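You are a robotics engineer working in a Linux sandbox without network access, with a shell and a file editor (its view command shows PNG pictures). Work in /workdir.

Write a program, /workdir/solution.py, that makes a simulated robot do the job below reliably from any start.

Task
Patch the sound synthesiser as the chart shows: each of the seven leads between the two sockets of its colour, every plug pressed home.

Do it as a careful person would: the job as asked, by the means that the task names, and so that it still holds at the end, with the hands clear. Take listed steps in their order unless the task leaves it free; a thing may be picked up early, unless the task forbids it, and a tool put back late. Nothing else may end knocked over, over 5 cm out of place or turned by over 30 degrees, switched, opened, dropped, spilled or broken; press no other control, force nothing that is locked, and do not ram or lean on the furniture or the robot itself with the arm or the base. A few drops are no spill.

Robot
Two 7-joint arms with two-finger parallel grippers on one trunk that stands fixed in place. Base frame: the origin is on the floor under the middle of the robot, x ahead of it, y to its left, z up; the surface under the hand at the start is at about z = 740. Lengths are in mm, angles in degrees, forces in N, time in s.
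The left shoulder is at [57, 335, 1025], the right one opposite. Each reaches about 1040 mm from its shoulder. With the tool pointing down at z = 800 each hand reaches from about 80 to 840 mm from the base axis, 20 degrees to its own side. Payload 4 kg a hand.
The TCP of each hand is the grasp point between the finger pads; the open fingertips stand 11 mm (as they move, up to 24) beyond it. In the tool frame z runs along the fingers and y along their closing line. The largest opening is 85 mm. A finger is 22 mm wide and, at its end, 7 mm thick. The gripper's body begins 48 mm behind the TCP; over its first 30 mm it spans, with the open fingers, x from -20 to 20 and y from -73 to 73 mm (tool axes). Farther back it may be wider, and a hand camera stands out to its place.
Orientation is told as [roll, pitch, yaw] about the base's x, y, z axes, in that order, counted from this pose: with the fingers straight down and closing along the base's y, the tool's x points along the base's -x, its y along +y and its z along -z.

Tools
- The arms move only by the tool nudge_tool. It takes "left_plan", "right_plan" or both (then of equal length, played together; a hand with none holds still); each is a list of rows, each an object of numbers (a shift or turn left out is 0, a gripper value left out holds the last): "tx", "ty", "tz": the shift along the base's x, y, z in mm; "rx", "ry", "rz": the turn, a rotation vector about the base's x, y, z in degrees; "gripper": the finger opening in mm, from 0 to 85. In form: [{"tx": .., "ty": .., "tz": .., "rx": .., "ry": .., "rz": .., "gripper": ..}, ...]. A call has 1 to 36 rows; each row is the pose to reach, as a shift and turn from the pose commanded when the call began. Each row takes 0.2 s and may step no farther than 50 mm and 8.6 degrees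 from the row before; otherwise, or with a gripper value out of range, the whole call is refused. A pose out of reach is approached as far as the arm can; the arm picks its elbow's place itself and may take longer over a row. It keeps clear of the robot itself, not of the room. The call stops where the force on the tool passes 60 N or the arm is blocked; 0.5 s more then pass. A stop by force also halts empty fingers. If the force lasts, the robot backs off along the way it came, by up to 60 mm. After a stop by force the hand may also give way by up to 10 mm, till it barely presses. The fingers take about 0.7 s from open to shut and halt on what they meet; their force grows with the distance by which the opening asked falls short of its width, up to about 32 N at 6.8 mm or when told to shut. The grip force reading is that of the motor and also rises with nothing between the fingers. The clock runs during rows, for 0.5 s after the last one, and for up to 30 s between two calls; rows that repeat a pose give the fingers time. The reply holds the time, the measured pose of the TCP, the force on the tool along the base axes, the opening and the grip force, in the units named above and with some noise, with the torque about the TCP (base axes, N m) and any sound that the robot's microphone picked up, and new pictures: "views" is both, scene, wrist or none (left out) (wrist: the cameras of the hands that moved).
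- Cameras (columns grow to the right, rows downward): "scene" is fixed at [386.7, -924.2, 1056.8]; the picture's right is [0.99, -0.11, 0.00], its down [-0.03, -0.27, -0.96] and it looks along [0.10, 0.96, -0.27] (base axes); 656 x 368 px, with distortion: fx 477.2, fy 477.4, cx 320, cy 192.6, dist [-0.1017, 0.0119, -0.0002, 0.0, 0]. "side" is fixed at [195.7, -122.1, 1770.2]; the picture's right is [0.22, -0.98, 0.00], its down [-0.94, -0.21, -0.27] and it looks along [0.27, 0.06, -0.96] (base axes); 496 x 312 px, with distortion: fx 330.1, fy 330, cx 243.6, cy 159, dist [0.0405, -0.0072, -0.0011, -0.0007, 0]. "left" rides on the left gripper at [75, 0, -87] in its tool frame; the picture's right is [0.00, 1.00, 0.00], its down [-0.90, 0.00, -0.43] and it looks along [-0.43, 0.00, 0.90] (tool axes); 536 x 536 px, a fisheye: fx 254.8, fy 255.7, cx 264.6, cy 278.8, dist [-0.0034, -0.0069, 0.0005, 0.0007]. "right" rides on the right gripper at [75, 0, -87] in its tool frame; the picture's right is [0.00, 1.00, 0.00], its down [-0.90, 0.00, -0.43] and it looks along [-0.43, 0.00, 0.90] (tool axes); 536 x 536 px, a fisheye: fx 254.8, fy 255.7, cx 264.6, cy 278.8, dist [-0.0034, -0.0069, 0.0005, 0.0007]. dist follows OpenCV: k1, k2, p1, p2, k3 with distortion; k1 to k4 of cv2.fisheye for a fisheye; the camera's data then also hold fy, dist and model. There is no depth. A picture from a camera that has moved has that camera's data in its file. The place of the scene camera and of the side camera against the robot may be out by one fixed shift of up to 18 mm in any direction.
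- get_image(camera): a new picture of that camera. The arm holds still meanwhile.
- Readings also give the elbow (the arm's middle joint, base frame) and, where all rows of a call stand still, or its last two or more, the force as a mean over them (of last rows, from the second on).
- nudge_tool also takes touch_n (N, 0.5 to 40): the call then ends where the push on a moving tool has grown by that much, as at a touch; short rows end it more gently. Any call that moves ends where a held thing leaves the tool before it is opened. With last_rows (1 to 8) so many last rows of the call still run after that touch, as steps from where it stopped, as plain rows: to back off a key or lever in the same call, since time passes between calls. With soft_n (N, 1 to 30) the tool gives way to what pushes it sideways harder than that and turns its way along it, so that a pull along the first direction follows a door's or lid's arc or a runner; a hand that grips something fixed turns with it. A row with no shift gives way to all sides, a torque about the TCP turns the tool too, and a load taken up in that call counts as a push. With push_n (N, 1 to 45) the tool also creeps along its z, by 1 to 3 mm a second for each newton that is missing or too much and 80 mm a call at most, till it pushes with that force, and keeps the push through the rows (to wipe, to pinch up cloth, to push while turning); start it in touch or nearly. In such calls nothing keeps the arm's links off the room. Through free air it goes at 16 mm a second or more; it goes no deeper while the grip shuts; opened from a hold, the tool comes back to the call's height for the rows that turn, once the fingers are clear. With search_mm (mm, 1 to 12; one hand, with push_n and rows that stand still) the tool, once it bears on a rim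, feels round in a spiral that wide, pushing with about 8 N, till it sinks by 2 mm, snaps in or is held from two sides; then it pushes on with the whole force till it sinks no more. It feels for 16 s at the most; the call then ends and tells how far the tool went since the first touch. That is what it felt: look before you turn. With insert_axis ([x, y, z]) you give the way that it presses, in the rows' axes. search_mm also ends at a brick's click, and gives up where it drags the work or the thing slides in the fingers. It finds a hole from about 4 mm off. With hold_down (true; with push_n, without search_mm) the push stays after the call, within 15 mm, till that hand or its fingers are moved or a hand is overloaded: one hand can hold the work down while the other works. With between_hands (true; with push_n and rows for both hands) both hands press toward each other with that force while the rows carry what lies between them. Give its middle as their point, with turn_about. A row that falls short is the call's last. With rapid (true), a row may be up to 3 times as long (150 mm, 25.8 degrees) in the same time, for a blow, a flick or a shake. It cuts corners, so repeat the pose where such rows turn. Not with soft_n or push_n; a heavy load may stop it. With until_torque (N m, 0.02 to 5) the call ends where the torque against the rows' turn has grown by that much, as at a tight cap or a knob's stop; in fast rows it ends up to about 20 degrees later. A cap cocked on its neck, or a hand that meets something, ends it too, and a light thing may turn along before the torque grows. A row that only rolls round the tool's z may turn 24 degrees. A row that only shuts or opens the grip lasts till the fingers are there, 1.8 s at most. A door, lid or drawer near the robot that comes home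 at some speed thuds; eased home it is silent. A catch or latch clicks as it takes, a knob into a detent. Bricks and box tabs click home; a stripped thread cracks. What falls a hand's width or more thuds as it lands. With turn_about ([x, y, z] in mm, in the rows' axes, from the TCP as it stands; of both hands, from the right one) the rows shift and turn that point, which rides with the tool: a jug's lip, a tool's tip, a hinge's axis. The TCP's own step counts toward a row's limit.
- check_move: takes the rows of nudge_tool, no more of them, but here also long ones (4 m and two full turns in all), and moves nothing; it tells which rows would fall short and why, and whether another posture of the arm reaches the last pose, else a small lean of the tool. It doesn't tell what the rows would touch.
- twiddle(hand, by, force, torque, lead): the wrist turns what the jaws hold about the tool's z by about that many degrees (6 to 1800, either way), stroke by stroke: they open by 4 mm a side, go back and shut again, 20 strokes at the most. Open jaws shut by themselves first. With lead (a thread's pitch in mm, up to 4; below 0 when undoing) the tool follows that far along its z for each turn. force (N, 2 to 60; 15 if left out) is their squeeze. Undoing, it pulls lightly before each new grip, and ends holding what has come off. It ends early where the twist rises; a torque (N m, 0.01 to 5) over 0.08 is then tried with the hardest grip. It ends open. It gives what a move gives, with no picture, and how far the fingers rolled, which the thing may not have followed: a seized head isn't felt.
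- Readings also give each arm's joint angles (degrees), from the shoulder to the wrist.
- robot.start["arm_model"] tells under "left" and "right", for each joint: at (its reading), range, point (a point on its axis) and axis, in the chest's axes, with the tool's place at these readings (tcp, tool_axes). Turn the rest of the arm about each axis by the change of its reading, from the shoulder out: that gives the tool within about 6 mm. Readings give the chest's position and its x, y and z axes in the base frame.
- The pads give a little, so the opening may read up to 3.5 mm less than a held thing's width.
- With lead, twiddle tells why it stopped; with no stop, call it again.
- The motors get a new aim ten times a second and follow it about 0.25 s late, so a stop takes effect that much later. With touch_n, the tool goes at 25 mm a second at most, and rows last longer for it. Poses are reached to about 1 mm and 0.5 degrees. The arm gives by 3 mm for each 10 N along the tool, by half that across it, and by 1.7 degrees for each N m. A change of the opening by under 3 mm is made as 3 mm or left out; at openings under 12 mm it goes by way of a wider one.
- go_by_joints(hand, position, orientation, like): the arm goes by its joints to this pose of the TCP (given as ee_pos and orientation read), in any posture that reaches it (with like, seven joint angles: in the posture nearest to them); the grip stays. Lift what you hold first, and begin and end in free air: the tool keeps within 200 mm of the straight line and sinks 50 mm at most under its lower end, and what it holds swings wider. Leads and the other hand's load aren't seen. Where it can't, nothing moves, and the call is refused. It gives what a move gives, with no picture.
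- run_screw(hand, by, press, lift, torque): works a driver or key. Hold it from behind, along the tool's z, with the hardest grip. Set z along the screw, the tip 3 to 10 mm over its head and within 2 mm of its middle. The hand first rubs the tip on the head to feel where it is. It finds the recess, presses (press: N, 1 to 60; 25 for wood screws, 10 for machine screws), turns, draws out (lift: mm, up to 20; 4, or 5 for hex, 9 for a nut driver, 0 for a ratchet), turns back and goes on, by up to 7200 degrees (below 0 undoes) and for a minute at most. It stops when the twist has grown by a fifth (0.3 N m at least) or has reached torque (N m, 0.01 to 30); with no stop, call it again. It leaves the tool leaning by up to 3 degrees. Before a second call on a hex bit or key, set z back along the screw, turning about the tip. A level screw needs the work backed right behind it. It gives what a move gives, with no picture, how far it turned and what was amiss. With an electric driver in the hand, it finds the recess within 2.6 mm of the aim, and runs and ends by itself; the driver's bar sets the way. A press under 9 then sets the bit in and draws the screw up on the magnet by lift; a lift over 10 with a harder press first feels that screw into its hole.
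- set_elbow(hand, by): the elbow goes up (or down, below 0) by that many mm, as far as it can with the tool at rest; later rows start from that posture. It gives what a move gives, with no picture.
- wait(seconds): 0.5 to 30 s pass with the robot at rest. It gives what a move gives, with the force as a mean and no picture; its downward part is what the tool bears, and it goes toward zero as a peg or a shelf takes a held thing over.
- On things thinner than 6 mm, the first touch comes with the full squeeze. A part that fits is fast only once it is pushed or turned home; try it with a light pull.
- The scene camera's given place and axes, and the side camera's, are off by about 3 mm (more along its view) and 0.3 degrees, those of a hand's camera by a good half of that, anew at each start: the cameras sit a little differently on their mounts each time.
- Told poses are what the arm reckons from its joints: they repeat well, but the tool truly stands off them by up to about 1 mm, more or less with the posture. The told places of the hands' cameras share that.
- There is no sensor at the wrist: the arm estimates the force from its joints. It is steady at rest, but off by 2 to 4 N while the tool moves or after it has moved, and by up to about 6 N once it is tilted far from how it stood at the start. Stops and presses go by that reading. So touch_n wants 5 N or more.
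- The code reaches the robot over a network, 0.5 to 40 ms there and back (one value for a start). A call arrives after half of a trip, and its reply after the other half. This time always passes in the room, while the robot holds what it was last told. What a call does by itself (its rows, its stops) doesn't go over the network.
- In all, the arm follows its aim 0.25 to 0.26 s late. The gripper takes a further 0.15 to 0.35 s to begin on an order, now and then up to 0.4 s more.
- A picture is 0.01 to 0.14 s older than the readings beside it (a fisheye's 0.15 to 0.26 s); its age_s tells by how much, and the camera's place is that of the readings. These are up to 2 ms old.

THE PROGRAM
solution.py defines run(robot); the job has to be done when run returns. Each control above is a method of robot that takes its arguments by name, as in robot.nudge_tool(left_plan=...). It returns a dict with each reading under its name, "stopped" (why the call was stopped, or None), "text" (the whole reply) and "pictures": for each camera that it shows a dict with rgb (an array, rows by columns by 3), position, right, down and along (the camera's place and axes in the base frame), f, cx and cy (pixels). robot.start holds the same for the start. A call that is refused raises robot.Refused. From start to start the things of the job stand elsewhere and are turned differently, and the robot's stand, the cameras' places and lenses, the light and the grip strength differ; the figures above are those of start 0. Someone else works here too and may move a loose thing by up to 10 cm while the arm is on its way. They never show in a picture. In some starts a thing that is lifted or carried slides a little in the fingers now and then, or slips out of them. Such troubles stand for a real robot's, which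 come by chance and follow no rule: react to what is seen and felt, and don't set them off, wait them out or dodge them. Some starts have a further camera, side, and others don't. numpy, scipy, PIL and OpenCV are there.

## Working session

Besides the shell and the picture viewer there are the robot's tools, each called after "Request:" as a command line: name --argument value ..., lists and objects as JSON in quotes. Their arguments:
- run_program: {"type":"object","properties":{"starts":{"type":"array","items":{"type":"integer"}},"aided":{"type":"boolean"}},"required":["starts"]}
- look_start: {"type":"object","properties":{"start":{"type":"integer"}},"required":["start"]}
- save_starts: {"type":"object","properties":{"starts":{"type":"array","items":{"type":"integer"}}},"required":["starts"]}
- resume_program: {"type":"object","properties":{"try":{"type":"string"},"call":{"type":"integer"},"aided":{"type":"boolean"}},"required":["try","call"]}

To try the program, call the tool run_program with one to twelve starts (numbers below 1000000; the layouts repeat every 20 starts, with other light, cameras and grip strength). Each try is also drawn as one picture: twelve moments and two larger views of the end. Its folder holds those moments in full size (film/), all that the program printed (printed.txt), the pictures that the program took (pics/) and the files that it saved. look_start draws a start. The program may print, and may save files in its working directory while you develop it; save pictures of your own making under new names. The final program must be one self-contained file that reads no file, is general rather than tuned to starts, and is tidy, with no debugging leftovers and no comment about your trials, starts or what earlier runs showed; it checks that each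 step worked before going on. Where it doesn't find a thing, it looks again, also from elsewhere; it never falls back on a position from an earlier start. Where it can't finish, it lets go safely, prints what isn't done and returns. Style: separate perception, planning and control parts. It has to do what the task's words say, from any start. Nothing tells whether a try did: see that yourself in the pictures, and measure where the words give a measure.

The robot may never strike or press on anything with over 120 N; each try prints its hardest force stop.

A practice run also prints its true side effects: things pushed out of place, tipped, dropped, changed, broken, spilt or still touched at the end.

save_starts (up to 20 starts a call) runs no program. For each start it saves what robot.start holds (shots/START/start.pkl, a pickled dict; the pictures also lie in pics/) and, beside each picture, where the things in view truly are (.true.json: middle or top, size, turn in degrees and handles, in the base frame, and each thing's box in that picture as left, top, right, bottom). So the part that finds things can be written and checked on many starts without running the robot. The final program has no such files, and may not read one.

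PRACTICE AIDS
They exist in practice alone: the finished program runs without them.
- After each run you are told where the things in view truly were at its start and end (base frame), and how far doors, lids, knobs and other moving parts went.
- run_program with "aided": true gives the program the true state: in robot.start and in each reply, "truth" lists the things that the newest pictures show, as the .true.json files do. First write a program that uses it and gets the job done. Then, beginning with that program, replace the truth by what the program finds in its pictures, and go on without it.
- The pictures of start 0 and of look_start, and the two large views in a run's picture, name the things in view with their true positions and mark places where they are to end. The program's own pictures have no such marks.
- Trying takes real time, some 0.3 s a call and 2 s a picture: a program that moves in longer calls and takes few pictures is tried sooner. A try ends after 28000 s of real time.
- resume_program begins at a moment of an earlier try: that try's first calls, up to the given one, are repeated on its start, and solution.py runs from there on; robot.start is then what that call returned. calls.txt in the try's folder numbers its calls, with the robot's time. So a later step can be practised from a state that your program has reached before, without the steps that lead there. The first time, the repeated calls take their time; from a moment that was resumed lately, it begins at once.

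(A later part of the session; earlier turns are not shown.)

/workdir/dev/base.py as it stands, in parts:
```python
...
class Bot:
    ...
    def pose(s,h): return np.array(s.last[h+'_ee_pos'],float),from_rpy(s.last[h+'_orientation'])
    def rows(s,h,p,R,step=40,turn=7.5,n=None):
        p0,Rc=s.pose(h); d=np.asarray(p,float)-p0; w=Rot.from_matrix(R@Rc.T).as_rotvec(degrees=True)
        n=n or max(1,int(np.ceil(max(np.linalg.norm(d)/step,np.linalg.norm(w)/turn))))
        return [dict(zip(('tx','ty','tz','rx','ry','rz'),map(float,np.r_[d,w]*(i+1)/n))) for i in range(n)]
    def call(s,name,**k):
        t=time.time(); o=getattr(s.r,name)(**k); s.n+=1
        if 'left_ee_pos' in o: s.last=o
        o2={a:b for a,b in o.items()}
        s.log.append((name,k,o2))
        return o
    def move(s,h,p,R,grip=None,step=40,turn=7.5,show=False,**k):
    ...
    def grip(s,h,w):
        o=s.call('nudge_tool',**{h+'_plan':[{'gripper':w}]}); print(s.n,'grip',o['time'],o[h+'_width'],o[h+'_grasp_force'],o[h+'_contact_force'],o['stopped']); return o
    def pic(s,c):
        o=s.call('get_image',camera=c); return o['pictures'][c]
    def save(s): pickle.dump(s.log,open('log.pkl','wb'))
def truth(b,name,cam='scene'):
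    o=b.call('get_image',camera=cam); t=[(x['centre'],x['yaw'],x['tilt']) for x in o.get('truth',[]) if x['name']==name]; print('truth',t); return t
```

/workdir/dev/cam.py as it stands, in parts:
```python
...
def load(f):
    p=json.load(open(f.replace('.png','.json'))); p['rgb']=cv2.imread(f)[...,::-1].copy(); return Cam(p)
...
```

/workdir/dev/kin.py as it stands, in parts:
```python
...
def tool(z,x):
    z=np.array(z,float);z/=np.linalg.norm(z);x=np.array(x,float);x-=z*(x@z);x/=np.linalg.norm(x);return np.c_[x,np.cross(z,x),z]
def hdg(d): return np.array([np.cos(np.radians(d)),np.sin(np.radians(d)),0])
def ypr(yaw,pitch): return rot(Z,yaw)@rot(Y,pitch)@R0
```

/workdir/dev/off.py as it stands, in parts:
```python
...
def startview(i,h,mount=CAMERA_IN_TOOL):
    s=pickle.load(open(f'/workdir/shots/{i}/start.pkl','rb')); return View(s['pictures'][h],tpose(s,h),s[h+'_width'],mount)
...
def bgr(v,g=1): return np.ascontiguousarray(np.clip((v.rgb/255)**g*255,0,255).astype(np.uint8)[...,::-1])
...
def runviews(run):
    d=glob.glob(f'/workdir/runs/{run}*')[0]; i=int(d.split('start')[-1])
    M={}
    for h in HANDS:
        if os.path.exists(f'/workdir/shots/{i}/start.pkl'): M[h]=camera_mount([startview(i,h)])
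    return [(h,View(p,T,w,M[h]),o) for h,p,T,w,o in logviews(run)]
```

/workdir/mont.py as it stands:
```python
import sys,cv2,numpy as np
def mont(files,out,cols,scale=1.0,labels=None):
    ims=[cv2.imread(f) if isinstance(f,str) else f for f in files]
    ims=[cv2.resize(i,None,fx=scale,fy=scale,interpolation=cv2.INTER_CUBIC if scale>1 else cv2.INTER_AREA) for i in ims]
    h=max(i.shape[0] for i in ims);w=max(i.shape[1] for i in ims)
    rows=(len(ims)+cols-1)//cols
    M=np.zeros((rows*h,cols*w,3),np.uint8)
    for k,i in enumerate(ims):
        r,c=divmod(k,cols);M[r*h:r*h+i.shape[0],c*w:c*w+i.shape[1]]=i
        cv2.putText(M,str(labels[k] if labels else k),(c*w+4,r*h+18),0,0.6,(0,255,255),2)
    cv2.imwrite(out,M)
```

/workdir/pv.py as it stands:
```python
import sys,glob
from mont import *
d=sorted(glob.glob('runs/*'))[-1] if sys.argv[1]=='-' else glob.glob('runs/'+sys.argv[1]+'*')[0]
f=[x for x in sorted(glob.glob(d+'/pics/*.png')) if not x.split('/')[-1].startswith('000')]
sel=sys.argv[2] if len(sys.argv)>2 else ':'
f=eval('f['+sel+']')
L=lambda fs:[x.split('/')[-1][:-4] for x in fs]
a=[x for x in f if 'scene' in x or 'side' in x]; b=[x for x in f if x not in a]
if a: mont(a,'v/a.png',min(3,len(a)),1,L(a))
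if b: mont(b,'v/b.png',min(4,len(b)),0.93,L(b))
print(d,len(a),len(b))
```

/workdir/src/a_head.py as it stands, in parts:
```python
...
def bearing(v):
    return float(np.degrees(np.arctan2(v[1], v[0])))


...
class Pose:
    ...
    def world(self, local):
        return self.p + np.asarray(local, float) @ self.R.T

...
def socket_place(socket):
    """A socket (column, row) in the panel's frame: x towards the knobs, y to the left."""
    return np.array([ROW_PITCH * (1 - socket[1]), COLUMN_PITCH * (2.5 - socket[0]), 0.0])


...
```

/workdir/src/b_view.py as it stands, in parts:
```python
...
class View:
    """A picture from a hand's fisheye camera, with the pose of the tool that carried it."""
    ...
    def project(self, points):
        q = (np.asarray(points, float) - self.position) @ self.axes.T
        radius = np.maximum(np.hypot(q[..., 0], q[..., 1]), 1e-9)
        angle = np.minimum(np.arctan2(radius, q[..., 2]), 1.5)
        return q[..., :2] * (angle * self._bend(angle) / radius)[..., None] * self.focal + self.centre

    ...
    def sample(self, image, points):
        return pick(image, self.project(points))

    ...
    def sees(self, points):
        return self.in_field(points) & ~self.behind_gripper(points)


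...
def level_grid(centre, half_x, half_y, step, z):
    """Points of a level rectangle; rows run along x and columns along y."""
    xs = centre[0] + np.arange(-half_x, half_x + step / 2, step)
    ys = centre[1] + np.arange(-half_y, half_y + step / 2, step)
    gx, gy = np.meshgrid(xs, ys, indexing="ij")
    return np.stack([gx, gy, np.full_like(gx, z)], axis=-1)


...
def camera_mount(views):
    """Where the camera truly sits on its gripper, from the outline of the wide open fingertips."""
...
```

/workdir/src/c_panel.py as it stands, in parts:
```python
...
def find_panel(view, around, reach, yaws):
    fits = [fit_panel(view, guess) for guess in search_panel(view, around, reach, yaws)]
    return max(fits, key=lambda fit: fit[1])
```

View /workdir/v/a.png

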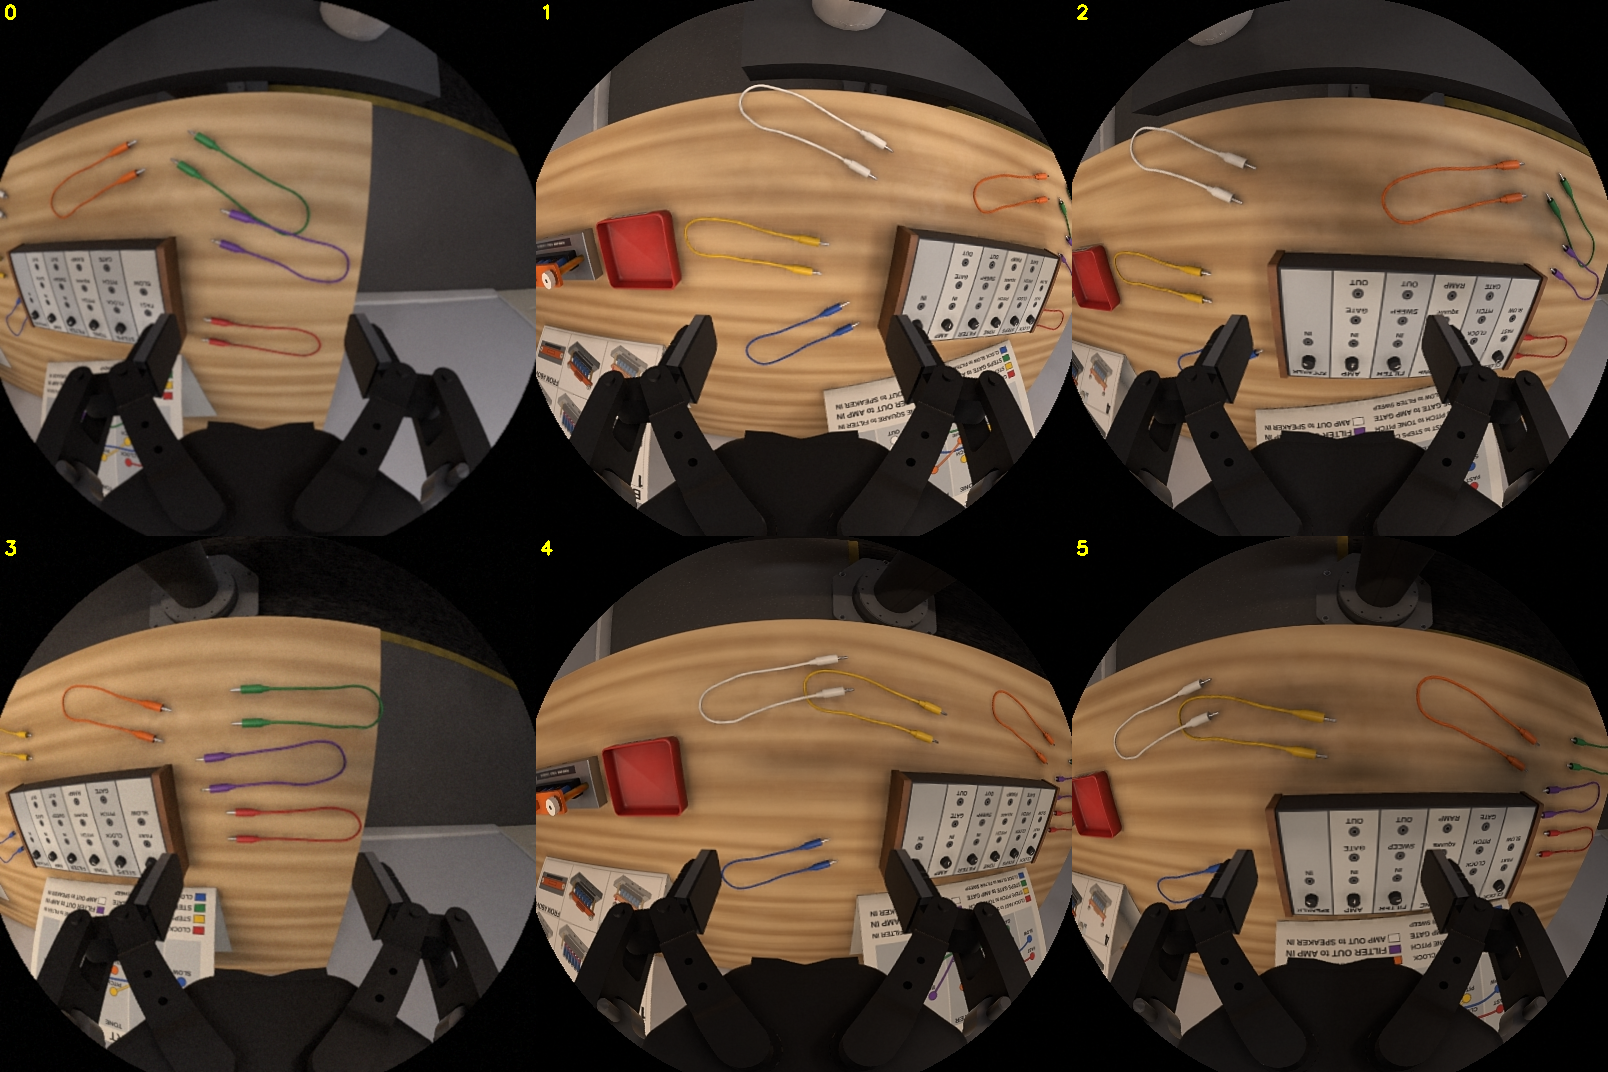

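```bash
cd /workdir; cat >> dev/off.py <<'E'
def truths(i):
    T={}
    for f in glob.glob(f'/workdir/shots/{i}/pics/*.true.json'):
        for t in json.load(open(f))['things']:
            T.setdefault(t['name'],{})[tuple(t['centre'])]=t
    return {k:list(v.values()) for k,v in T.items()}
def zoom(v,pt,half=60,s=4,g=1):
    c=np.round(v.project(pt)).astype(int); im=cv2.copyMakeBorder(bgr(v,g),half,half,half,half,0)
    c=np.clip(c,0,535)
    return cv2.resize(im[c[1]:c[1]+2*half,c[0]:c[0]+2*half],None,fx=s,fy=s,interpolation=cv2.INTER_CUBIC),c-half
E
cat > t.py <<'E'
exec(open('dev/off.py').read())
ims=[]
for r in (1,2,4,5,7,8):
    V=runviews(f'007_start{r}'); T=truths(r)
    for k in (0,1):
        h,v,o=V[k]
        g=level_grid(v.position-[60,0,0],120,120,4,740); w=np.median(v.sample(v.log,g)[v.sees(g)],axis=0)
        print(r,h,'wood',np.exp(w)-6,'uv',w[0]-w[1],w[2]-w[1])
        for c in 'red yellow orange green blue'.split():
            for t in T.get(c+' plug',[]):
                p=np.array(t['centre'])
                if v.sees(p) and np.linalg.norm((p-v.position)[:2])<260:
                    s=v.sample(v.log,p[None]+[0,0,3])[0]; d=s-w; print('     ',c,np.exp(s)-6,np.array([d[0]-d[1],d[2]-d[1],d.mean()]))
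E
python3 t.py | head -70
cat > t2.py <<'E'
exec(open('dev/off.py').read())
ims=[]
for r in ('004_start0','005_start0','006_start0'):
    V=runviews(r); ims+=[bgr(v) for h,v,o in V]; print(r,[(h,v.tool.p,v.opening) for h,v,o in V])
mont(ims,'v/a.png',5,0.75)
E
python3 t2.py
```

```text
1 left wood [148.13 117.62  85.12] uv 0.22056198 -0.30508327
      red [159.16  59.46  51.22] [ 0.7   0.17 -0.34]
      orange [194.06  95.41  44.55] [ 0.46 -0.39 -0.18]
      orange [190.34  90.38  39.32] [ 0.49 -0.45 -0.24]
      green [ 70.93 121.57  76.71] [-0.73 -0.13 -0.25]
      green [ 68.75 116.13  73.21] [-0.71 -0.13 -0.29]
1 right wood [174.82 131.82  90.87] uv 0.27155447 -0.35251284
      yellow [214.32 161.1   52.34] [ 0.   -0.7  -0.04]
      yellow [237.22 177.2   56.64] [ 0.01 -0.72  0.05]
      blue [ 74.53  85.02 132.41] [-0.39  0.77 -0.29]
      blue [ 72.    82.67 125.56] [-0.4   0.75 -0.33]
2 left wood [153.   117.67  80.66] uv 0.25123358 -0.35570478
      red [174.82  63.64  56.27] [ 0.7   0.24 -0.26]
      red [174.79  63.44  55.5 ] [ 0.71  0.23 -0.26]
      orange [203.85  96.24  43.82] [ 0.47 -0.36 -0.16]
      orange [198.72  94.49  44.89] [ 0.46 -0.32 -0.16]
      green [ 69.16 119.55  71.8 ] [-0.76 -0.12 -0.28]
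      green [ 68.47 120.72  72.33] [-0.78 -0.13 -0.28]
2 right wood [150.37 110.45  72.52] uv 0.29473686 -0.39420176
      yellow [195.77 144.72  46.17] [-0.   -0.67  0.03]
      yellow [187.73 139.12  44.13] [-0.01 -0.67 -0.  ]
      blue [ 66.75  81.16 127.77] [-0.48  0.82 -0.17]
      blue [ 65.57  78.91 121.48] [-0.47  0.8  -0.2 ]
4 left wood [138.65 104.35  73.55] uv 0.27068853 -0.32721567
      red [136.61  52.13  42.8 ] [ 0.63  0.15 -0.38]
      red [134.36  48.78  39.32] [ 0.67  0.14 -0.43]
      green [54.63 96.27 59.56] [-0.79 -0.12 -0.38]
      green [51.94 94.5  56.85] [-0.82 -0.14 -0.41]
4 right wood [125.91  92.86  65.46] uv 0.2884884 -0.32450867
      yellow [141.71 101.48  28.74] [ 0.03 -0.8  -0.17]
      yellow [148.28 106.61  32.76] [ 0.03 -0.74 -0.11]
      blue [55.85 58.04 89.09] [-0.32  0.72 -0.3 ]
      blue [74.59 68.55 85.64] [-0.21  0.53 -0.18]
5 left wood [135.98 103.08  75.35] uv 0.26360512 -0.29326057
      red [146.27  51.17  46.43] [ 0.72  0.21 -0.34]
      red [143.24  51.01  44.63] [ 0.7   0.17 -0.36]
      green [57.43 98.09 63.76] [-0.76 -0.11 -0.34]
      green [54.57 95.71 60.5 ] [-0.78 -0.13 -0.37]
5 right wood [103.13  78.67  54.94] uv 0.25374842 -0.32880068
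      yellow [127.67  96.39  33.96] [ 0.01 -0.61 -0.01]
      yellow [126.31  94.34  30.3 ] [ 0.02 -0.69 -0.05]
      blue [44.06 53.85 88.91] [-0.43  0.79 -0.23]
      blue [43.13 49.32 81.01] [-0.37  0.78 -0.29]
7 left wood [166.67 128.63  89.58] uv 0.24883032 -0.34260035
      red [209.23  80.79  69.21] [ 0.66  0.2  -0.15]
      red [201.26  77.05  64.72] [ 0.67  0.18 -0.2 ]
      green [ 82.92 140.81  83.78] [-0.75 -0.15 -0.21]
      green [ 83.04 144.76  85.03] [-0.78 -0.16 -0.2 ]
7 right wood [146.62 112.49  78.27] uv 0.2531252 -0.34082127
      yellow [181.33 138.08  45.57] [ 0.01 -0.69 -0.03]
      yellow [185.51 141.96  45.71] [ 0.   -0.71 -0.01]
      blue [ 76.99  90.55 147.  ] [-0.4   0.8  -0.07]
      blue [ 75.49  89.05 146.41] [-0.41  0.81 -0.09]
8 left wood [151.37 125.15  88.62] uv 0.18223143 -0.32649088
      red [172.01  73.73  58.79] [ 0.62  0.12 -0.25]
      red [174.21  67.8   55.13] [ 0.71  0.14 -0.29]
      green [ 78.14 132.55  80.51] [-0.68 -0.14 -0.22]
      green [ 76.84 131.18  80.25] [-0.69 -0.14 -0.23]
8 right wood [161.57 121.56  77.27] uv 0.27281332 -0.4264412
      yellow [217.61 163.15  51.61] [ 0.01 -0.65  0.07]
      yellow [202.97 150.34  44.14] [ 0.02 -0.71 -0.03]
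      blue [ 78.46  94.04 152.57] [-0.44  0.89 -0.09]
      blue [ 78.87  92.04 146.89] [-0.42  0.87 -0.11]
004_start0 [('right', array([ 440.3,  -80.1, 1079.6]), 11.2), ('left', array([470.2, -23.8, 919.2]), 50.4), ('left', array([493. , -45.8, 874.2]), 50.4), ('left', array([514.7, -68. , 829.8]), 50.4), ('left', array([515. , -67.7, 830.2]), 11.2), ('left', array([469.7,  69.6, 929.4]), 11.2), ('right', array([470. , -70.2, 930.3]), 11.2)]
005_start0 [('left', array([553.6,  69. , 833.7]), 11.2), ('left', array([553.8,  69. , 830.4]), 11.2), ('left', array([548.8,  72.4, 813.9]), 10.8), ('right', array([ 530.3, -119.7,  900.1]), 11.2)]
006_start0 [('left', array([549.8,  70.3, 838.4]), 11.2), ('left', array([549.7,  68.3, 833.7]), 11.2)]
```

View /workdir/v/a.png

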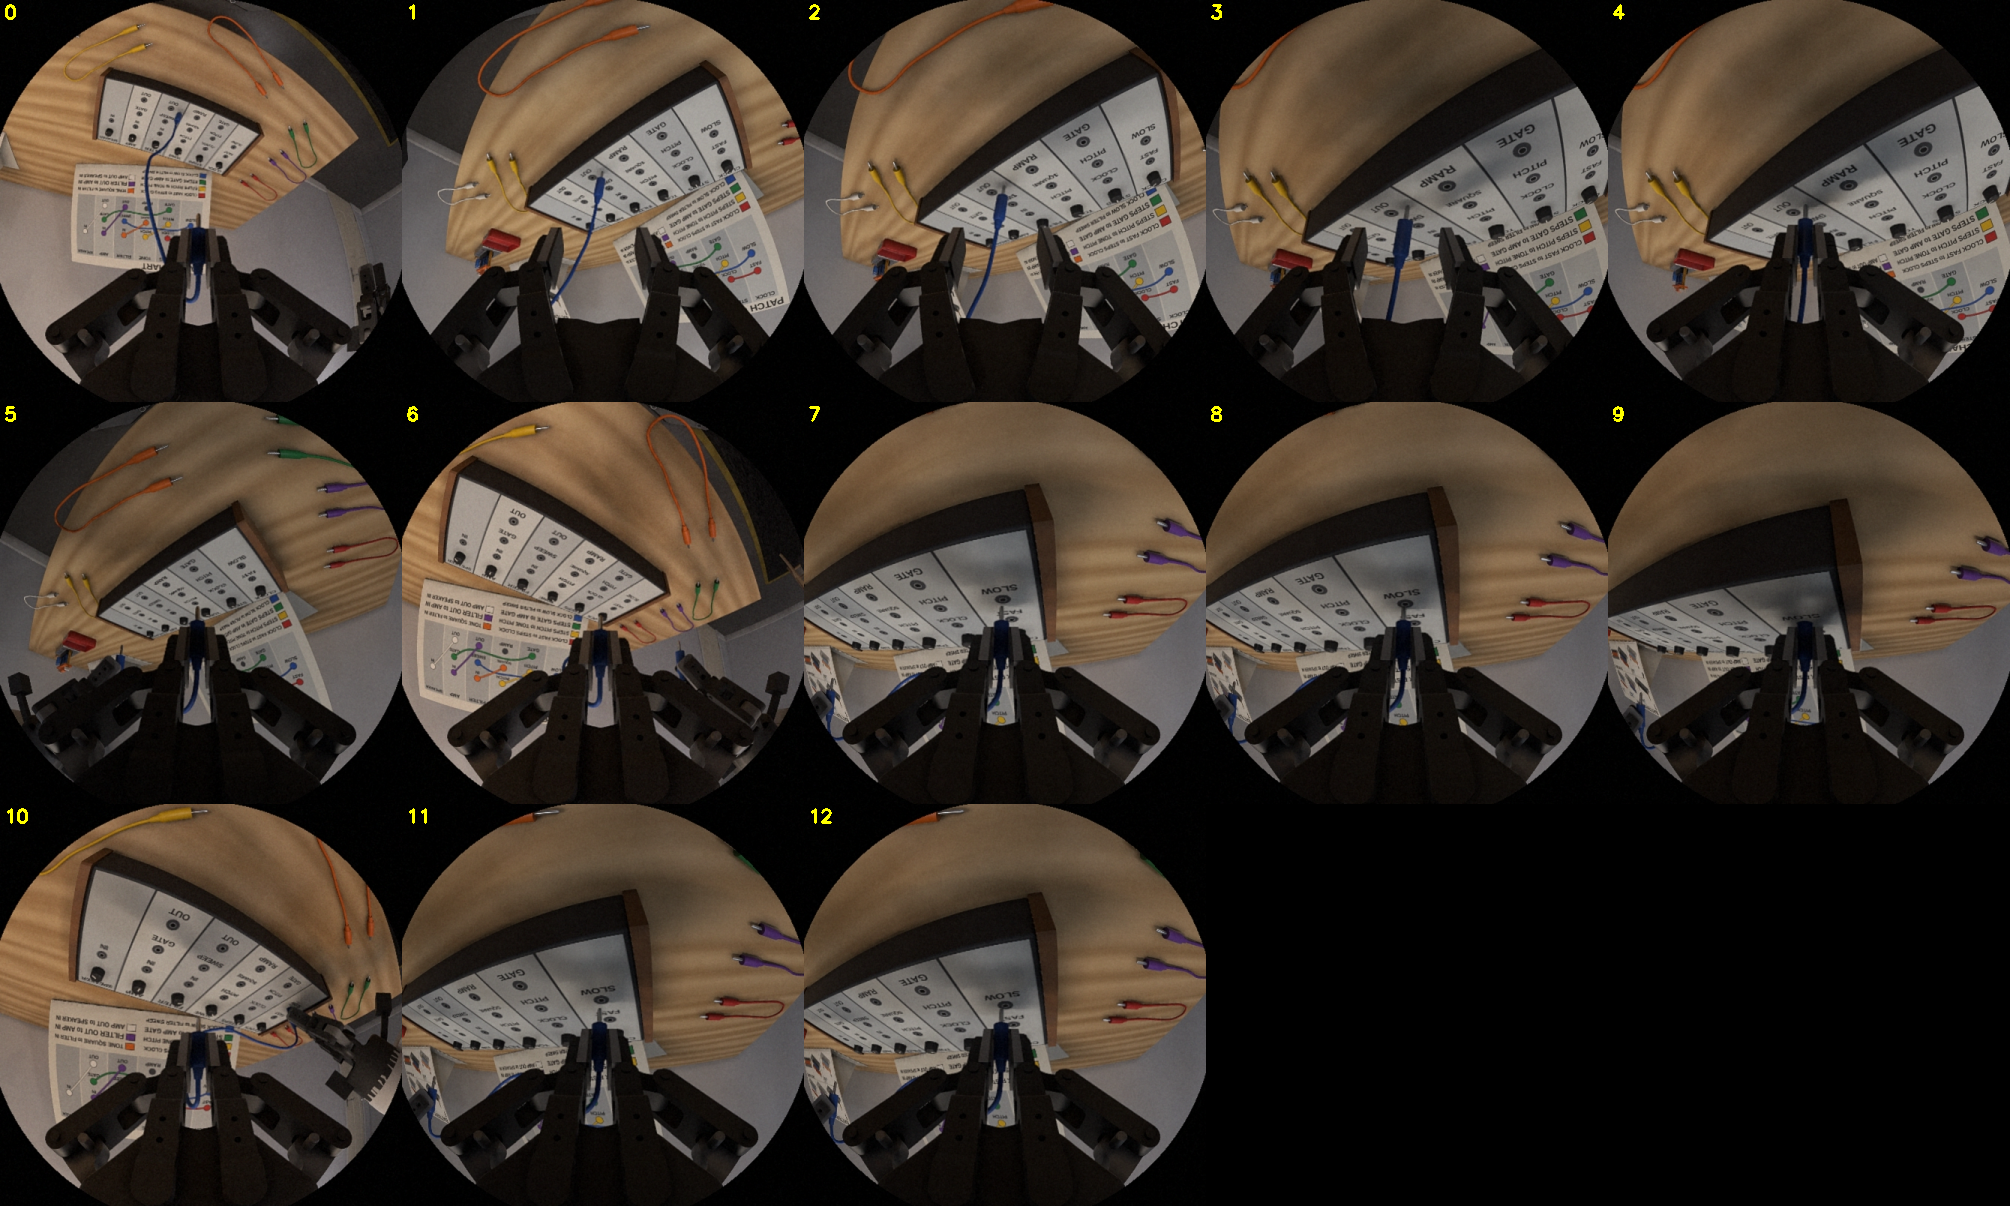

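```bash
cd /workdir; cat > dev/e7.py <<'E'
def brief(o,h):
    print('   ',o['time'],o[h+'_ee_pos'],o[h+'_orientation'],o[h+'_contact_force'],o[h+'_width'],(o['stopped'] or '')[:80],o.get('heard'))
def run(robot):
    b=Bot(robot)
    try:
        tl=ypr(-15,-35).T@(np.array([567,65,788])-[553.6,69,833.7])
        S=np.array([563.1,66,785]); R=ypr(-15,-35)
        b.move('right',[530,-120,900],ypr(30,-35))
        P=S-R@tl
        b.move('left',P+[0,0,5],R)
        o=b.call('nudge_tool',left_plan=b.rows('left',P+[0,0,-5],R,n=3),touch_n=8); brief(o,'left')
        for d in (7,9,11,13,15,17,19):
            p=b.pose('left')[0]
            o=b.call('nudge_tool',left_plan=[{'tz':-2}]*2); brief(o,'left')
            if o['left_contact_force'][2]>30: break
        truth(b,'blue plug'); b.pic('left')
        b.grip('left',26); truth(b,'blue plug'); b.pic('left')
        p,R=b.pose('left')
        b.move('left',p-R[:,2]*50,R); b.pic('left')
        b.move('left',p-R[:,2]*120+[0,120,0],R)
        tr=b.pose('right')[1].T@np.zeros(3)
        tr=ypr(40,-35).T@(np.array([483,-59,888])-[470,-70.2,930.3]); print(tr)
        v=View(b.pic('right'),Pose(*b.pose('right')),11.2,camera_mount([View(MOUNTPIC,MOUNTPOSE,85)])) if False else None
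        S2=S+162*hdg(PYAW-90); R=ypr(10,-35); P=S2-R@tr
        b.move('right',P+[0,0,5],R); b.pic('right'); truth(b,'blue plug')
        o=b.call('nudge_tool',right_plan=b.rows('right',P+[0,0,-8],R,n=3),touch_n=8); brief(o,'right'); b.pic('right')
        o=b.call('nudge_tool',right_plan=[{}]*3,push_n=20,search_mm=4,insert_axis=[0,0,-1]); brief(o,'right'); truth(b,'blue plug')
        b.grip('right',26); p,R=b.pose('right')
        b.move('right',p-R[:,2]*50,R); b.pic('right')
        b.move('right',p-R[:,2]*120,R); b.pic('right'); b.pic('left'); truth(b,'blue plug'); b.pic('side')
    finally: b.save()
E
cat > t.py <<'E'
exec(open('dev/off.py').read())
v=startview(0,'right'); v=startview(0,'right',camera_mount([v]))
P,q=find_panel(v,(520,-50),200,np.arange(-30,31,2.5)); print(P.p,bearing(P.R[:,0]),P.world(socket_place((0,1))),P.world(socket_place((3,1))))
E
python3 t.py
```

```text
[560.36 -68.9  784.1 ] -0.8881599999999998 [562.46  66.09 784.1 ] [559.95 -95.89 784.1 ]
```

```bash
cd /workdir; (cat dev/base.py dev/kin.py; echo "PYAW=-0.9"; cat dev/e7.py) > solution.py; sed -i '/MOUNTPIC/d' solution.py; python3 -c "import solution"
```

```text
(no output)
```

Request:
resume_program --try "004_start0" --call 32 --aided true

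```text
start 0: the program ran to its end; ended at 68 s after 33 calls; force stops 0; side effects: none; picture: runs/008_start0/film.png
truly, at the start (base frame, mm): red patch lead middle [713.0, 309.0, 742.0]; red plug middle [663.0, 217.0, 746.0], turned 163.0 degrees; red plug middle [703.0, 205.0, 746.0], turned -17.0 degrees; yellow patch lead middle [485.0, -284.0, 742.0]; yellow plug middle [406.0, -216.0, 746.0], turned -142.0 degrees; yellow plug middle [439.0, -191.0, 746.0], turned -142.0 degrees; green patch lead middle [504.0, 291.0, 742.0]; green plug middle [437.0, 211.0, 746.0], turned -28.0 degrees; green plug middle [474.0, 191.0, 746.0], turned -29.0 degrees; blue patch lead middle [586.0, -404.0, 742.0]; blue plug middle [597.0, -300.0, 746.0], turned -18.0 degrees; blue plug middle [637.0, -313.0, 746.0], turned -18.0 degrees; orange patch lead middle [368.0, -31.0, 742.0]; orange plug middle [386.0, 72.0, 746.0], turned -22.0 degrees; orange plug middle [425.0, 56.0, 746.0], turned -22.0 degrees; purple patch lead middle [587.0, 324.0, 742.0]
truly, at the end (base frame, mm): red patch lead middle [713.0, 309.0, 742.0]; red plug middle [663.0, 217.0, 746.0], turned 163.0 degrees; red plug middle [703.0, 205.0, 746.0], turned -17.0 degrees; yellow patch lead middle [485.0, -284.0, 742.0]; yellow plug middle [406.0, -216.0, 746.0], turned -142.0 degrees; yellow plug middle [439.0, -191.0, 746.0], turned -142.0 degrees; green patch lead middle [504.0, 291.0, 742.0]; green plug middle [437.0, 211.0, 746.0], turned -28.0 degrees; green plug middle [474.0, 191.0, 746.0], turned -29.0 degrees; blue patch lead middle [600.0, -26.0, 821.0]; blue plug middle [561.0, -94.0, 800.0], turned 24.0 degrees; blue plug middle [563.0, 67.0, 800.0], turned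 173.0 degrees; orange patch lead middle [368.0, -31.0, 742.0]; orange plug middle [386.0, 72.0, 746.0], turned -22.0 degrees; orange plug middle [425.0, 56.0, 746.0], turned -22.0 degrees; purple patch lead middle [587.0, 324.0, 742.0]
1 t 30.5 right pos [ 530.8 -119.4  900.4] err [0.8 0.6 0.4] 0.3 F [-2.8, 0.0, -0.7] w 11.2 31.9 J [13.6, 23.2, -9.3, 122.7, 81.6, -1.6, 107.1] 
2 t 32.1 left pos [549.7  70.2 835.2] err [ 0.   0.2 -0.5] 0.3 F [-0.2, 1.6, -0.1] w 11.2 31.9 J [4.2, 43.9, -43.0, 117.0, 106.9, 37.5, 68.0] 
    33.3 [550.3, 70.6, 827.1] [0.5, -35.0, -14.8] [0.3, 3.4, 2.9] 11.2  None
    34.2 [550.4, 70.8, 826.4] [0.5, -35.2, -14.9] [0.3, 3.1, 4.2] 11.2  None
    35.1 [550.1, 70.6, 825.6] [0.5, -35.2, -15.0] [0.5, 3.8, 5.8] 11.2  None
    36.1 [550.2, 70.7, 822.8] [0.5, -35.2, -14.9] [0.3, 3.1, 3.9] 11.2  None
    37.0 [550.3, 70.7, 822.2] [0.5, -35.2, -14.9] [-1.9, 3.9, 7.4] 11.2  None
    38.0 [550.1, 70.6, 821.7] [0.7, -35.4, -14.9] [-2.6, 5.2, 10.5] 11.2  None
    38.9 [550.0, 70.8, 821.4] [0.6, -35.4, -15.0] [-4.6, 4.9, 12.5] 11.2  None
    39.8 [550.2, 70.7, 821.1] [0.7, -35.6, -15.0] [-4.7, 6.6, 16.3] 11.2  None
truth [([545.0, -110.0, 882.0], 31.0, 1), ([564.0, 67.0, 800.0], 173.0, 2)]
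13 grip 41.5 26.0 0.1 [-0.6, 1.2, 0.6] None
truth [([546.0, -110.0, 882.0], 31.0, 1), ([563.0, 67.0, 800.0], 173.0, 1)]
16 t 42.5 left pos [520.7  77.4 852.7] err [-1.1 -0.2 -9.2] 0.7 F [-0.3, 2.2, -0.2] w 26.0 0.0 J [4.5, 39.7, -44.5, 121.6, 105.7, 38.7, 64.9] 
18 t 44.0 left pos [483.1 207.  919.7] err [ 0.9 -0.3  0.9] 0.4 F [-1.1, 2.0, -0.3] w 26.0 0.0 J [-18.6, 17.7, -43.7, 133.4, 99.4, 15.7, 80.6] 
[10.20743714  0.22345884 44.49144067]
19 t 45.6 right pos [ 543.5 -100.   832.1] err [-0.2 -0.8 -0.2] 0.2 F [-1.0, -2.0, -0.9] w 11.2 32.2 J [58.0, 38.2, 35.5, 122.1, 40.7, -10.5, 112.6] 
truth [([561.0, -96.0, 814.0], 11.0, 1), ([563.0, 67.0, 800.0], 173.0, 1)]
    46.8 [543.4, -97.9, 820.1] [0.1, -35.2, 9.7] [-2.5, -1.2, 2.9] 11.2  None
    63.9 [545.0, -98.3, 817.1] [0.7, -35.6, 9.8] [-2.3, 3.9, 4.7] 10.8  None
truth [([562.0, -95.0, 800.0], 23.0, 3), ([563.0, 67.0, 800.0], 173.0, 1)]
26 grip 65.8 26.0 0.1 [-1.7, 0.2, -1.6] None
27 t 66.8 right pos [ 515.8 -108.1  854.2] err [-0.5 -4.4 -3.5] 1.1 F [-0.9, -1.2, -1.7] w 26.0 0.0 J [62.4, 33.3, 38.6, 126.5, 41.0, -8.9, 112.6] 
29 t 67.8 right pos [ 475.9 -112.4  914.4] err [-0.3 -1.  -0.1] 0.3 F [-1.3, -1.0, -0.3] w 26.0 0.1 J [66.9, 19.4, 37.4, 129.5, 43.2, 2.5, 112.6] 
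truth [([561.0, -94.0, 800.0], 24.0, 0), ([563.0, 67.0, 800.0], 173.0, 1)]
```

```bash
cd /workdir; cat > lg.py <<'E'
import pickle,sys,glob
log=pickle.load(open(glob.glob(f'runs/{sys.argv[1]}*')[0]+'/log.pkl','rb'))
for i,(n,k,o) in enumerate(log):
    if 'left_ee_pos' in o:
        for h in ('left','right'):
            if h+'_plan' in k: print(i+1,h,o['time'],{a:round(b,1) for a,b in k[h+'_plan'][-1].items()},len(k[h+'_plan']),{a:b for a,b in k.items() if 'plan' not in a},o[h+'_ee_pos'],o[h+'_contact_force'],o[h+'_width'],o['stopped'],o.get('heard'))
if len(sys.argv)>2: print(log[int(sys.argv[2])-1][2]['text'])
E
python3 lg.py 008 24; python3 pv.py -
```

```text
1 right 30.5 {'tx': 60.2, 'ty': -49.6, 'tz': -30.2, 'rx': -0.2, 'ry': 0.1, 'rz': -9.8} 3 {} [530.8, -119.4, 900.4] [-2.8, 0.0, -0.7] 11.2 None None
2 left 32.1 {'tx': 79.6, 'ty': 0.5, 'tz': -93.7, 'rx': -0.2, 'ry': -0.1, 'rz': 24.9} 4 {} [549.7, 70.2, 835.2] [-0.2, 1.6, -0.1] 11.2 None None
3 left 33.3 {'tx': 0.0, 'ty': -0.2, 'tz': -9.5, 'rx': 0.2, 'ry': -0.2, 'rz': 0.2} 3 {'touch_n': 8} [550.3, 70.6, 827.1] [0.3, 3.4, 2.9] 11.2 None None
4 left 34.2 {'tz': -2} 2 {} [550.4, 70.8, 826.4] [0.3, 3.1, 4.2] 11.2 None None
5 left 35.1 {'tz': -2} 2 {} [550.1, 70.6, 825.6] [0.5, 3.8, 5.8] 11.2 None None
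6 left 36.1 {'tz': -2} 2 {} [550.2, 70.7, 822.8] [0.3, 3.1, 3.9] 11.2 None None
7 left 37.0 {'tz': -2} 2 {} [550.3, 70.7, 822.2] [-1.9, 3.9, 7.4] 11.2 None None
8 left 38.0 {'tz': -2} 2 {} [550.1, 70.6, 821.7] [-2.6, 5.2, 10.5] 11.2 None None
9 left 38.9 {'tz': -2} 2 {} [550.0, 70.8, 821.4] [-4.6, 4.9, 12.5] 11.2 None None
10 left 39.8 {'tz': -2} 2 {} [550.2, 70.7, 821.1] [-4.7, 6.6, 16.3] 11.2 None None
13 left 41.5 {'gripper': 26} 1 {} [550.1, 70.7, 821.2] [-0.6, 1.2, 0.6] 26.0 None None
16 left 42.5 {'tx': -28.3, 'ty': 6.9, 'tz': 40.7, 'rx': 0.0, 'ry': 0.0, 'rz': 0.0} 2 {} [520.7, 77.4, 852.7] [-0.3, 2.2, -0.2] 26.0 None None
18 left 44.0 {'tx': -38.5, 'ty': 129.9, 'tz': 66.1, 'rx': 0.5, 'ry': -0.4, 'rz': -0.1} 4 {} [483.1, 207.0, 919.7] [-1.1, 2.0, -0.3] 26.0 None None
19 right 45.6 {'tx': 13.1, 'ty': 20.3, 'tz': -68.2, 'rx': -0.1, 'ry': -0.0, 'rz': -20.3} 3 {} [543.5, -100.0, 832.1] [-1.0, -2.0, -0.9] 11.2 None None
22 right 46.8 {'tx': 0.2, 'ty': 0.8, 'tz': -12.8, 'rx': -0.0, 'ry': 0.1, 'rz': 0.2} 3 {'touch_n': 8} [543.4, -97.9, 820.1] [-2.5, -1.2, 2.9] 11.2 None None
24 right 63.9 {} 3 {'push_n': 20, 'search_mm': 4, 'insert_axis': [0, 0, -1]} [545.0, -98.3, 817.1] [-2.3, 3.9, 4.7] 10.8 None None
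26 right 65.8 {'gripper': 26} 1 {} [545.0, -98.2, 817.1] [-1.7, 0.2, -1.6] 26.0 None None
27 right 66.8 {'tx': -28.7, 'ty': -5.5, 'tz': 40.6, 'rx': 0.0, 'ry': 0.0, 'rz': 0.0} 2 {} [515.8, -108.1, 854.2] [-0.9, -1.2, -1.7] 26.0 None None
29 right 67.8 {'tx': -39.6, 'ty': -3.3, 'tz': 60.3, 'rx': 0.7, 'ry': -0.5, 'rz': 0.6} 2 {} [475.9, -112.4, 914.4] [-1.3, -1.0, -0.3] 26.0 None None
time: 63.9
left_ee_pos: [482.6, 207.2, 918.9]
left_orientation: [0.8, -35.3, -15.4]
left_contact_force: [-0.9, 1.5, 0.4]
left_mean force: [-0.74, 1.59, 0.4]
left_moment: [-0.24, -0.09, -0.2]
left_width: 26.0
left_grasp_force: 0.0
left_joint angles: [-18.6, 17.8, -43.7, 133.4, 99.8, 15.8, 80.2]
left_elbow: [176.1, 376.1, 1427.1]
right_ee_pos: [545.0, -98.3, 817.1]
right_orientation: [0.7, -35.6, 9.8]
right_contact_force: [-2.3, 3.9, 4.7]
right_mean force: [-1.39, -0.87, 7.28]
right_moment: [0.2, -0.53, 0.09]
right_width: 10.8
right_grasp_force: 31.8
right_joint angles: [59.2, 41.5, 38.0, 122.9, 39.3, -15.4, 112.5]
right_elbow: [210.0, -91.0, 1336.9]
right joints allow a turn about the tool's z of: [360.0, -140.0]
the right tool went since the first touch: [1.3, -0.1, -2.5]
chest position: [-0.1, 0.0, 1024.8]
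chest axes: [[1.0, 0.0, 0.0001], [0.0, 1.0, 0.0], [-0.0001, 0.0, 1.0]]
runs/008_start0 7 8
```

View /workdir/v/b.png

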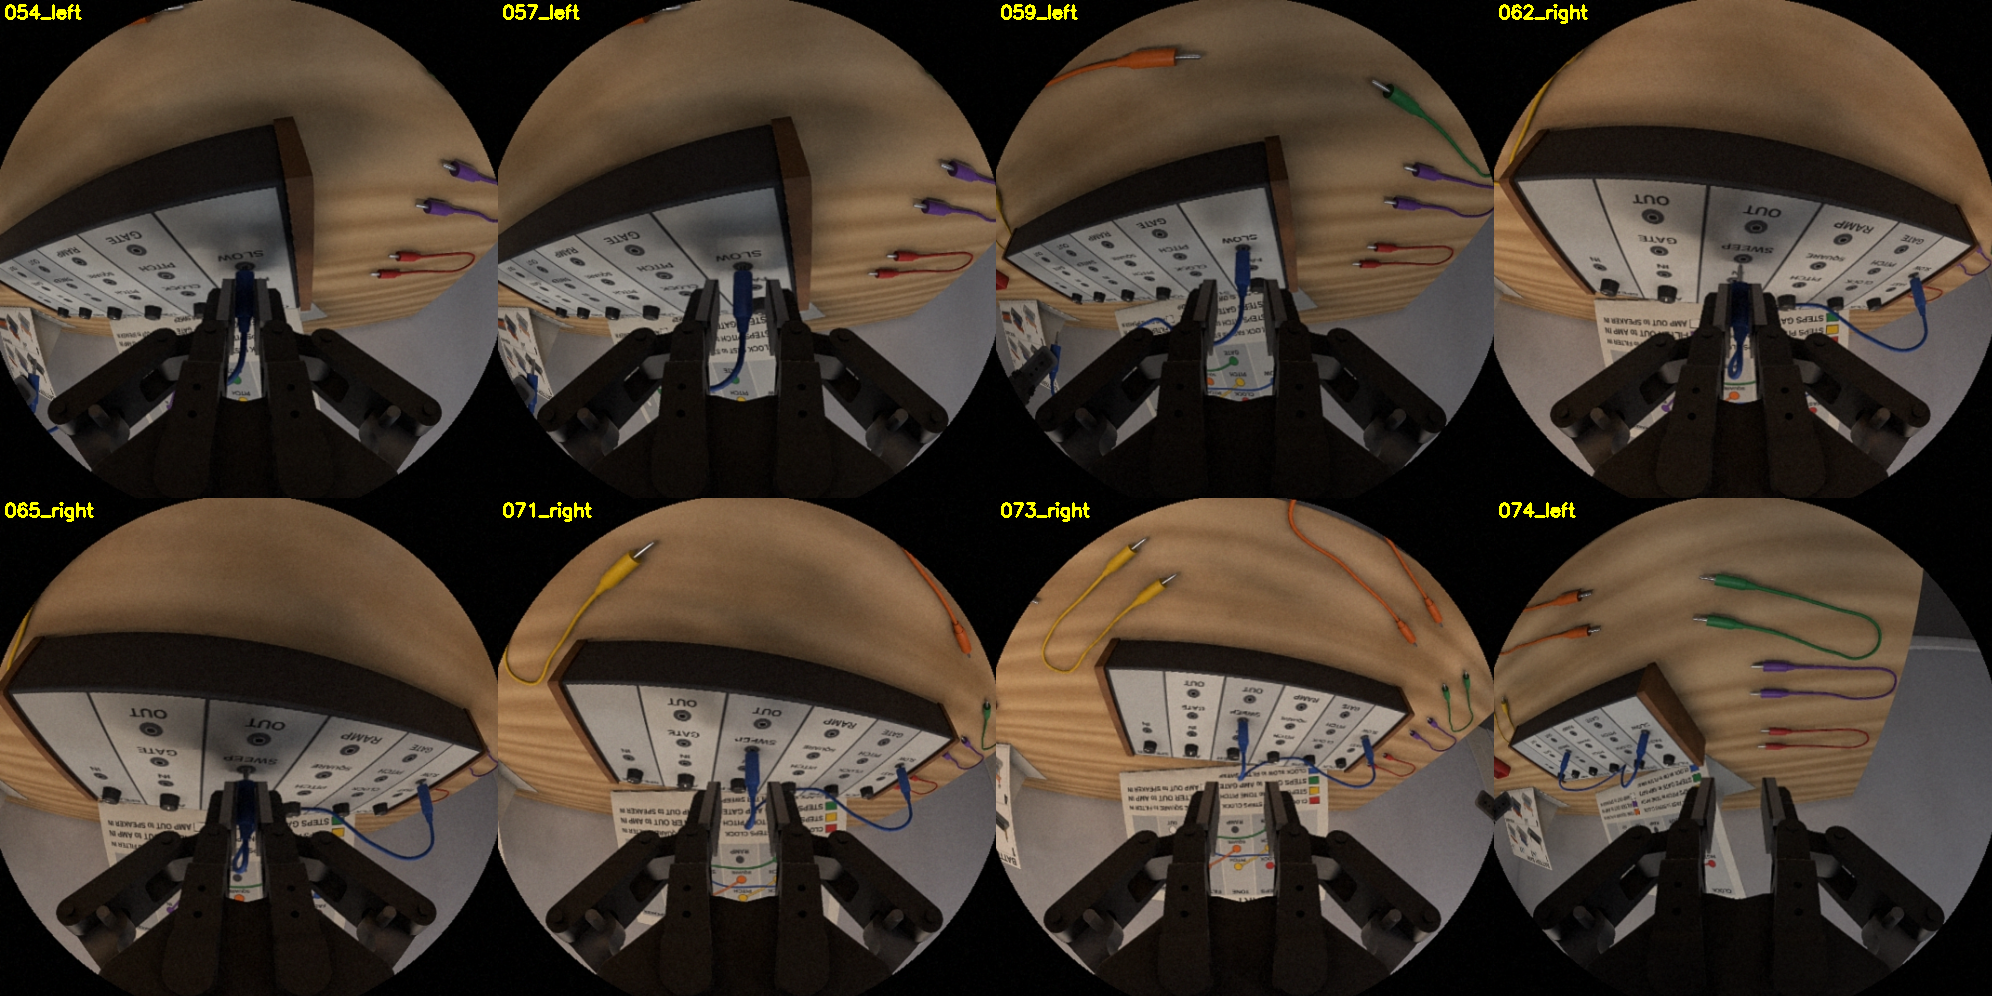

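```bash
cd /workdir; cat > dev/e7.py <<'E'
def brief(o,h):
    print('   ',o['time'],o[h+'_ee_pos'],o[h+'_orientation'],o[h+'_contact_force'],o[h+'_width'],(o['stopped'] or '')[:120],o.get('heard'))
def run(robot):
    b=Bot(robot)
    try:
        tl=ypr(-15,-35).T@(np.array([567,65,788])-[553.6,69,833.7])
        S=np.array([563.1,66,785]); R=ypr(-15,-35)
        b.move('right',[530,-120,900],ypr(30,-35))
        for tilt in (0,10,-10):
            R=ypr(-15,-35+tilt); P=S-R@tl
            b.move('left',P+[0,0,6],R); b.move('left',P+[0,0,5],R); truth(b,'blue plug')
            o=b.call('nudge_tool',left_plan=b.rows('left',P+[0,0,-11],R,n=4),touch_n=10); brief(o,'left')
            o=b.call('nudge_tool',left_plan=[{'tz':-3.*(i+1)} for i in range(10)],touch_n=26); brief(o,'left');truth(b,'blue plug')
            o=b.call('wait',seconds=0.5); brief(o,'left')
            if tilt==0:
                for k in range(8):
                    o=b.call('nudge_tool',left_plan=[{'tz':4}]); brief(o,'left')
                    if o['left_ee_pos'][2]>P[2]-3: break
            else:
                o=b.call('nudge_tool',left_plan=[{'tz':5.*(i+1)} for i in range(7)]); brief(o,'left')
            truth(b,'blue plug')
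    finally: b.save()
E
(cat dev/base.py dev/kin.py dev/e7.py) > solution.py
```

```text
(no output)
```

Request:
resume_program --try "004_start0" --call 32 --aided true

```text
start 0: the program ran to its end; ended at 57 s after 29 calls; force stops 0; side effects: blue patch a is still touched; blue patch b is still touched; picture: runs/009_start0/film.png
truly, at the start (base frame, mm): red patch lead middle [713.0, 309.0, 742.0]; red plug middle [663.0, 217.0, 746.0], turned 163.0 degrees; red plug middle [703.0, 205.0, 746.0], turned -17.0 degrees; yellow patch lead middle [485.0, -284.0, 742.0]; yellow plug middle [406.0, -216.0, 746.0], turned -142.0 degrees; yellow plug middle [439.0, -191.0, 746.0], turned -142.0 degrees; green patch lead middle [504.0, 291.0, 742.0]; green plug middle [437.0, 211.0, 746.0], turned -28.0 degrees; green plug middle [474.0, 191.0, 746.0], turned -29.0 degrees; blue patch lead middle [586.0, -404.0, 742.0]; blue plug middle [597.0, -300.0, 746.0], turned -18.0 degrees; blue plug middle [637.0, -313.0, 746.0], turned -18.0 degrees; orange patch lead middle [368.0, -31.0, 742.0]; orange plug middle [386.0, 72.0, 746.0], turned -22.0 degrees; orange plug middle [425.0, 56.0, 746.0], turned -22.0 degrees; purple patch lead middle [587.0, 324.0, 742.0]
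truly, at the end (base frame, mm): red patch lead middle [713.0, 309.0, 742.0]; red plug middle [663.0, 217.0, 746.0], turned 163.0 degrees; red plug middle [703.0, 205.0, 746.0], turned -17.0 degrees; yellow patch lead middle [485.0, -284.0, 742.0]; yellow plug middle [406.0, -216.0, 746.0], turned -142.0 degrees; yellow plug middle [439.0, -191.0, 746.0], turned -142.0 degrees; green patch lead middle [504.0, 291.0, 742.0]; green plug middle [437.0, 211.0, 746.0], turned -28.0 degrees; green plug middle [474.0, 191.0, 746.0], turned -29.0 degrees; blue patch lead middle [593.0, -39.0, 879.0]; blue plug middle [545.0, -110.0, 882.0], turned 32.0 degrees; blue plug middle [560.0, 67.0, 844.0], turned 175.0 degrees; orange patch lead middle [368.0, -31.0, 742.0]; orange plug middle [386.0, 72.0, 746.0], turned -22.0 degrees; orange plug middle [425.0, 56.0, 746.0], turned -22.0 degrees; purple patch lead middle [587.0, 324.0, 742.0]
82.0], 31.0, 1), ([564.0, 67.0, 801.0], 173.0, 4)]
    37.8 [551.8, 70.8, 820.3] [0.3, -35.5, -15.1] [2.6, 1.7, 2.2] 11.2  None
    38.6 [551.4, 70.9, 822.0] [0.3, -35.2, -15.1] [3.9, 1.8, -2.2] 11.2  None
    39.3 [550.3, 70.5, 827.9] [0.3, -35.1, -15.2] [2.4, 4.1, -0.3] 11.2  None
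truth [([545.0, -110.0, 882.0], 32.0, 1), ([563.0, 67.0, 808.0], 174.0, 3)]
12 t 40.5 left pos [557.2  67.9 838.5] err [-0.4  0.   0.1] 0.5 F [-0.7, 1.5, -1.8] w 11.2 31.2 J [0.8, 46.0, -48.1, 105.8, 78.0, 39.6, 99.2] 
13 t 41.3 left pos [557.2  67.8 837.3] err [-0.4 -0.1 -0.1] 0.3 F [-0.2, 0.9, -1.2] w 11.2 32.3 J [1.0, 46.1, -48.0, 105.7, 78.1, 39.9, 99.6] 
truth [([545.0, -110.0, 882.0], 32.0, 1), ([566.0, 65.0, 815.0], 174.0, 12)]
    42.9 [558.7, 68.7, 827.8] [0.3, -25.3, -15.3] [1.0, 1.9, 0.5] 11.2 stopped in row 4 (left hand): the force on the tool changed by as much as was asked; the commanded pose now lies on the  None
    45.1 [562.6, 67.6, 825.5] [0.6, -26.9, -15.4] [-0.1, 1.8, 1.6] 11.2 stopped in row 8 (left hand): the force on the tool changed by as much as was asked; the commanded pose now lies on the  None
truth [([545.0, -110.0, 882.0], 32.0, 1), ([572.0, 65.0, 805.0], 174.0, 23)]
    46.1 [562.7, 67.6, 825.5] [0.6, -26.9, -15.4] [0.2, 1.5, 2.3] 11.2  None
    48.1 [563.1, 67.1, 859.6] [0.6, -26.7, -15.3] [-1.0, 1.4, -1.4] 11.2  None
truth [([545.0, -110.0, 882.0], 32.0, 1), ([572.0, 65.0, 839.0], 174.0, 23)]
21 t 49.7 left pos [541.5  71.9 833.8] err [-0.7 -0.1  0.2] 0.1 F [-0.3, 2.2, -0.6] w 11.2 31.3 J [4.1, 49.5, -47.1, 126.4, 129.1, 54.6, 47.0] 
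22 t 50.5 left pos [542.   72.2 832. ] err [-0.2  0.2 -0.6] 0.4 F [-1.5, 2.4, -0.4] w 11.2 31.8 J [3.9, 49.8, -46.9, 126.4, 129.6, 54.4, 47.2] 
truth [([545.0, -110.0, 882.0], 32.0, 1), ([557.0, 68.0, 815.0], 173.0, 5)]
    52.0 [541.7, 72.5, 825.5] [0.2, -45.2, -15.0] [-1.5, 2.4, 1.7] 11.2 stopped in row 4 (left hand): the force on the tool changed by as much as was asked; the commanded pose now lies on the  None
    54.1 [545.6, 71.2, 822.8] [0.5, -46.9, -15.1] [-1.6, 2.4, 0.9] 11.2 stopped in row 8 (left hand): the force on the tool changed by as much as was asked; the commanded pose now lies on the  None
truth [([545.0, -110.0, 882.0], 32.0, 1), ([560.0, 67.0, 808.0], 175.0, 15)]
    55.2 [545.7, 71.2, 822.8] [0.5, -47.0, -15.1] [-1.3, 2.3, -0.4] 11.2  None
    57.1 [545.7, 70.9, 858.0] [0.4, -47.0, -15.1] [-0.1, 1.1, -1.0] 11.2  None
truth [([545.0, -110.0, 882.0], 32.0, 1), ([560.0, 67.0, 844.0], 175.0, 15)]
```

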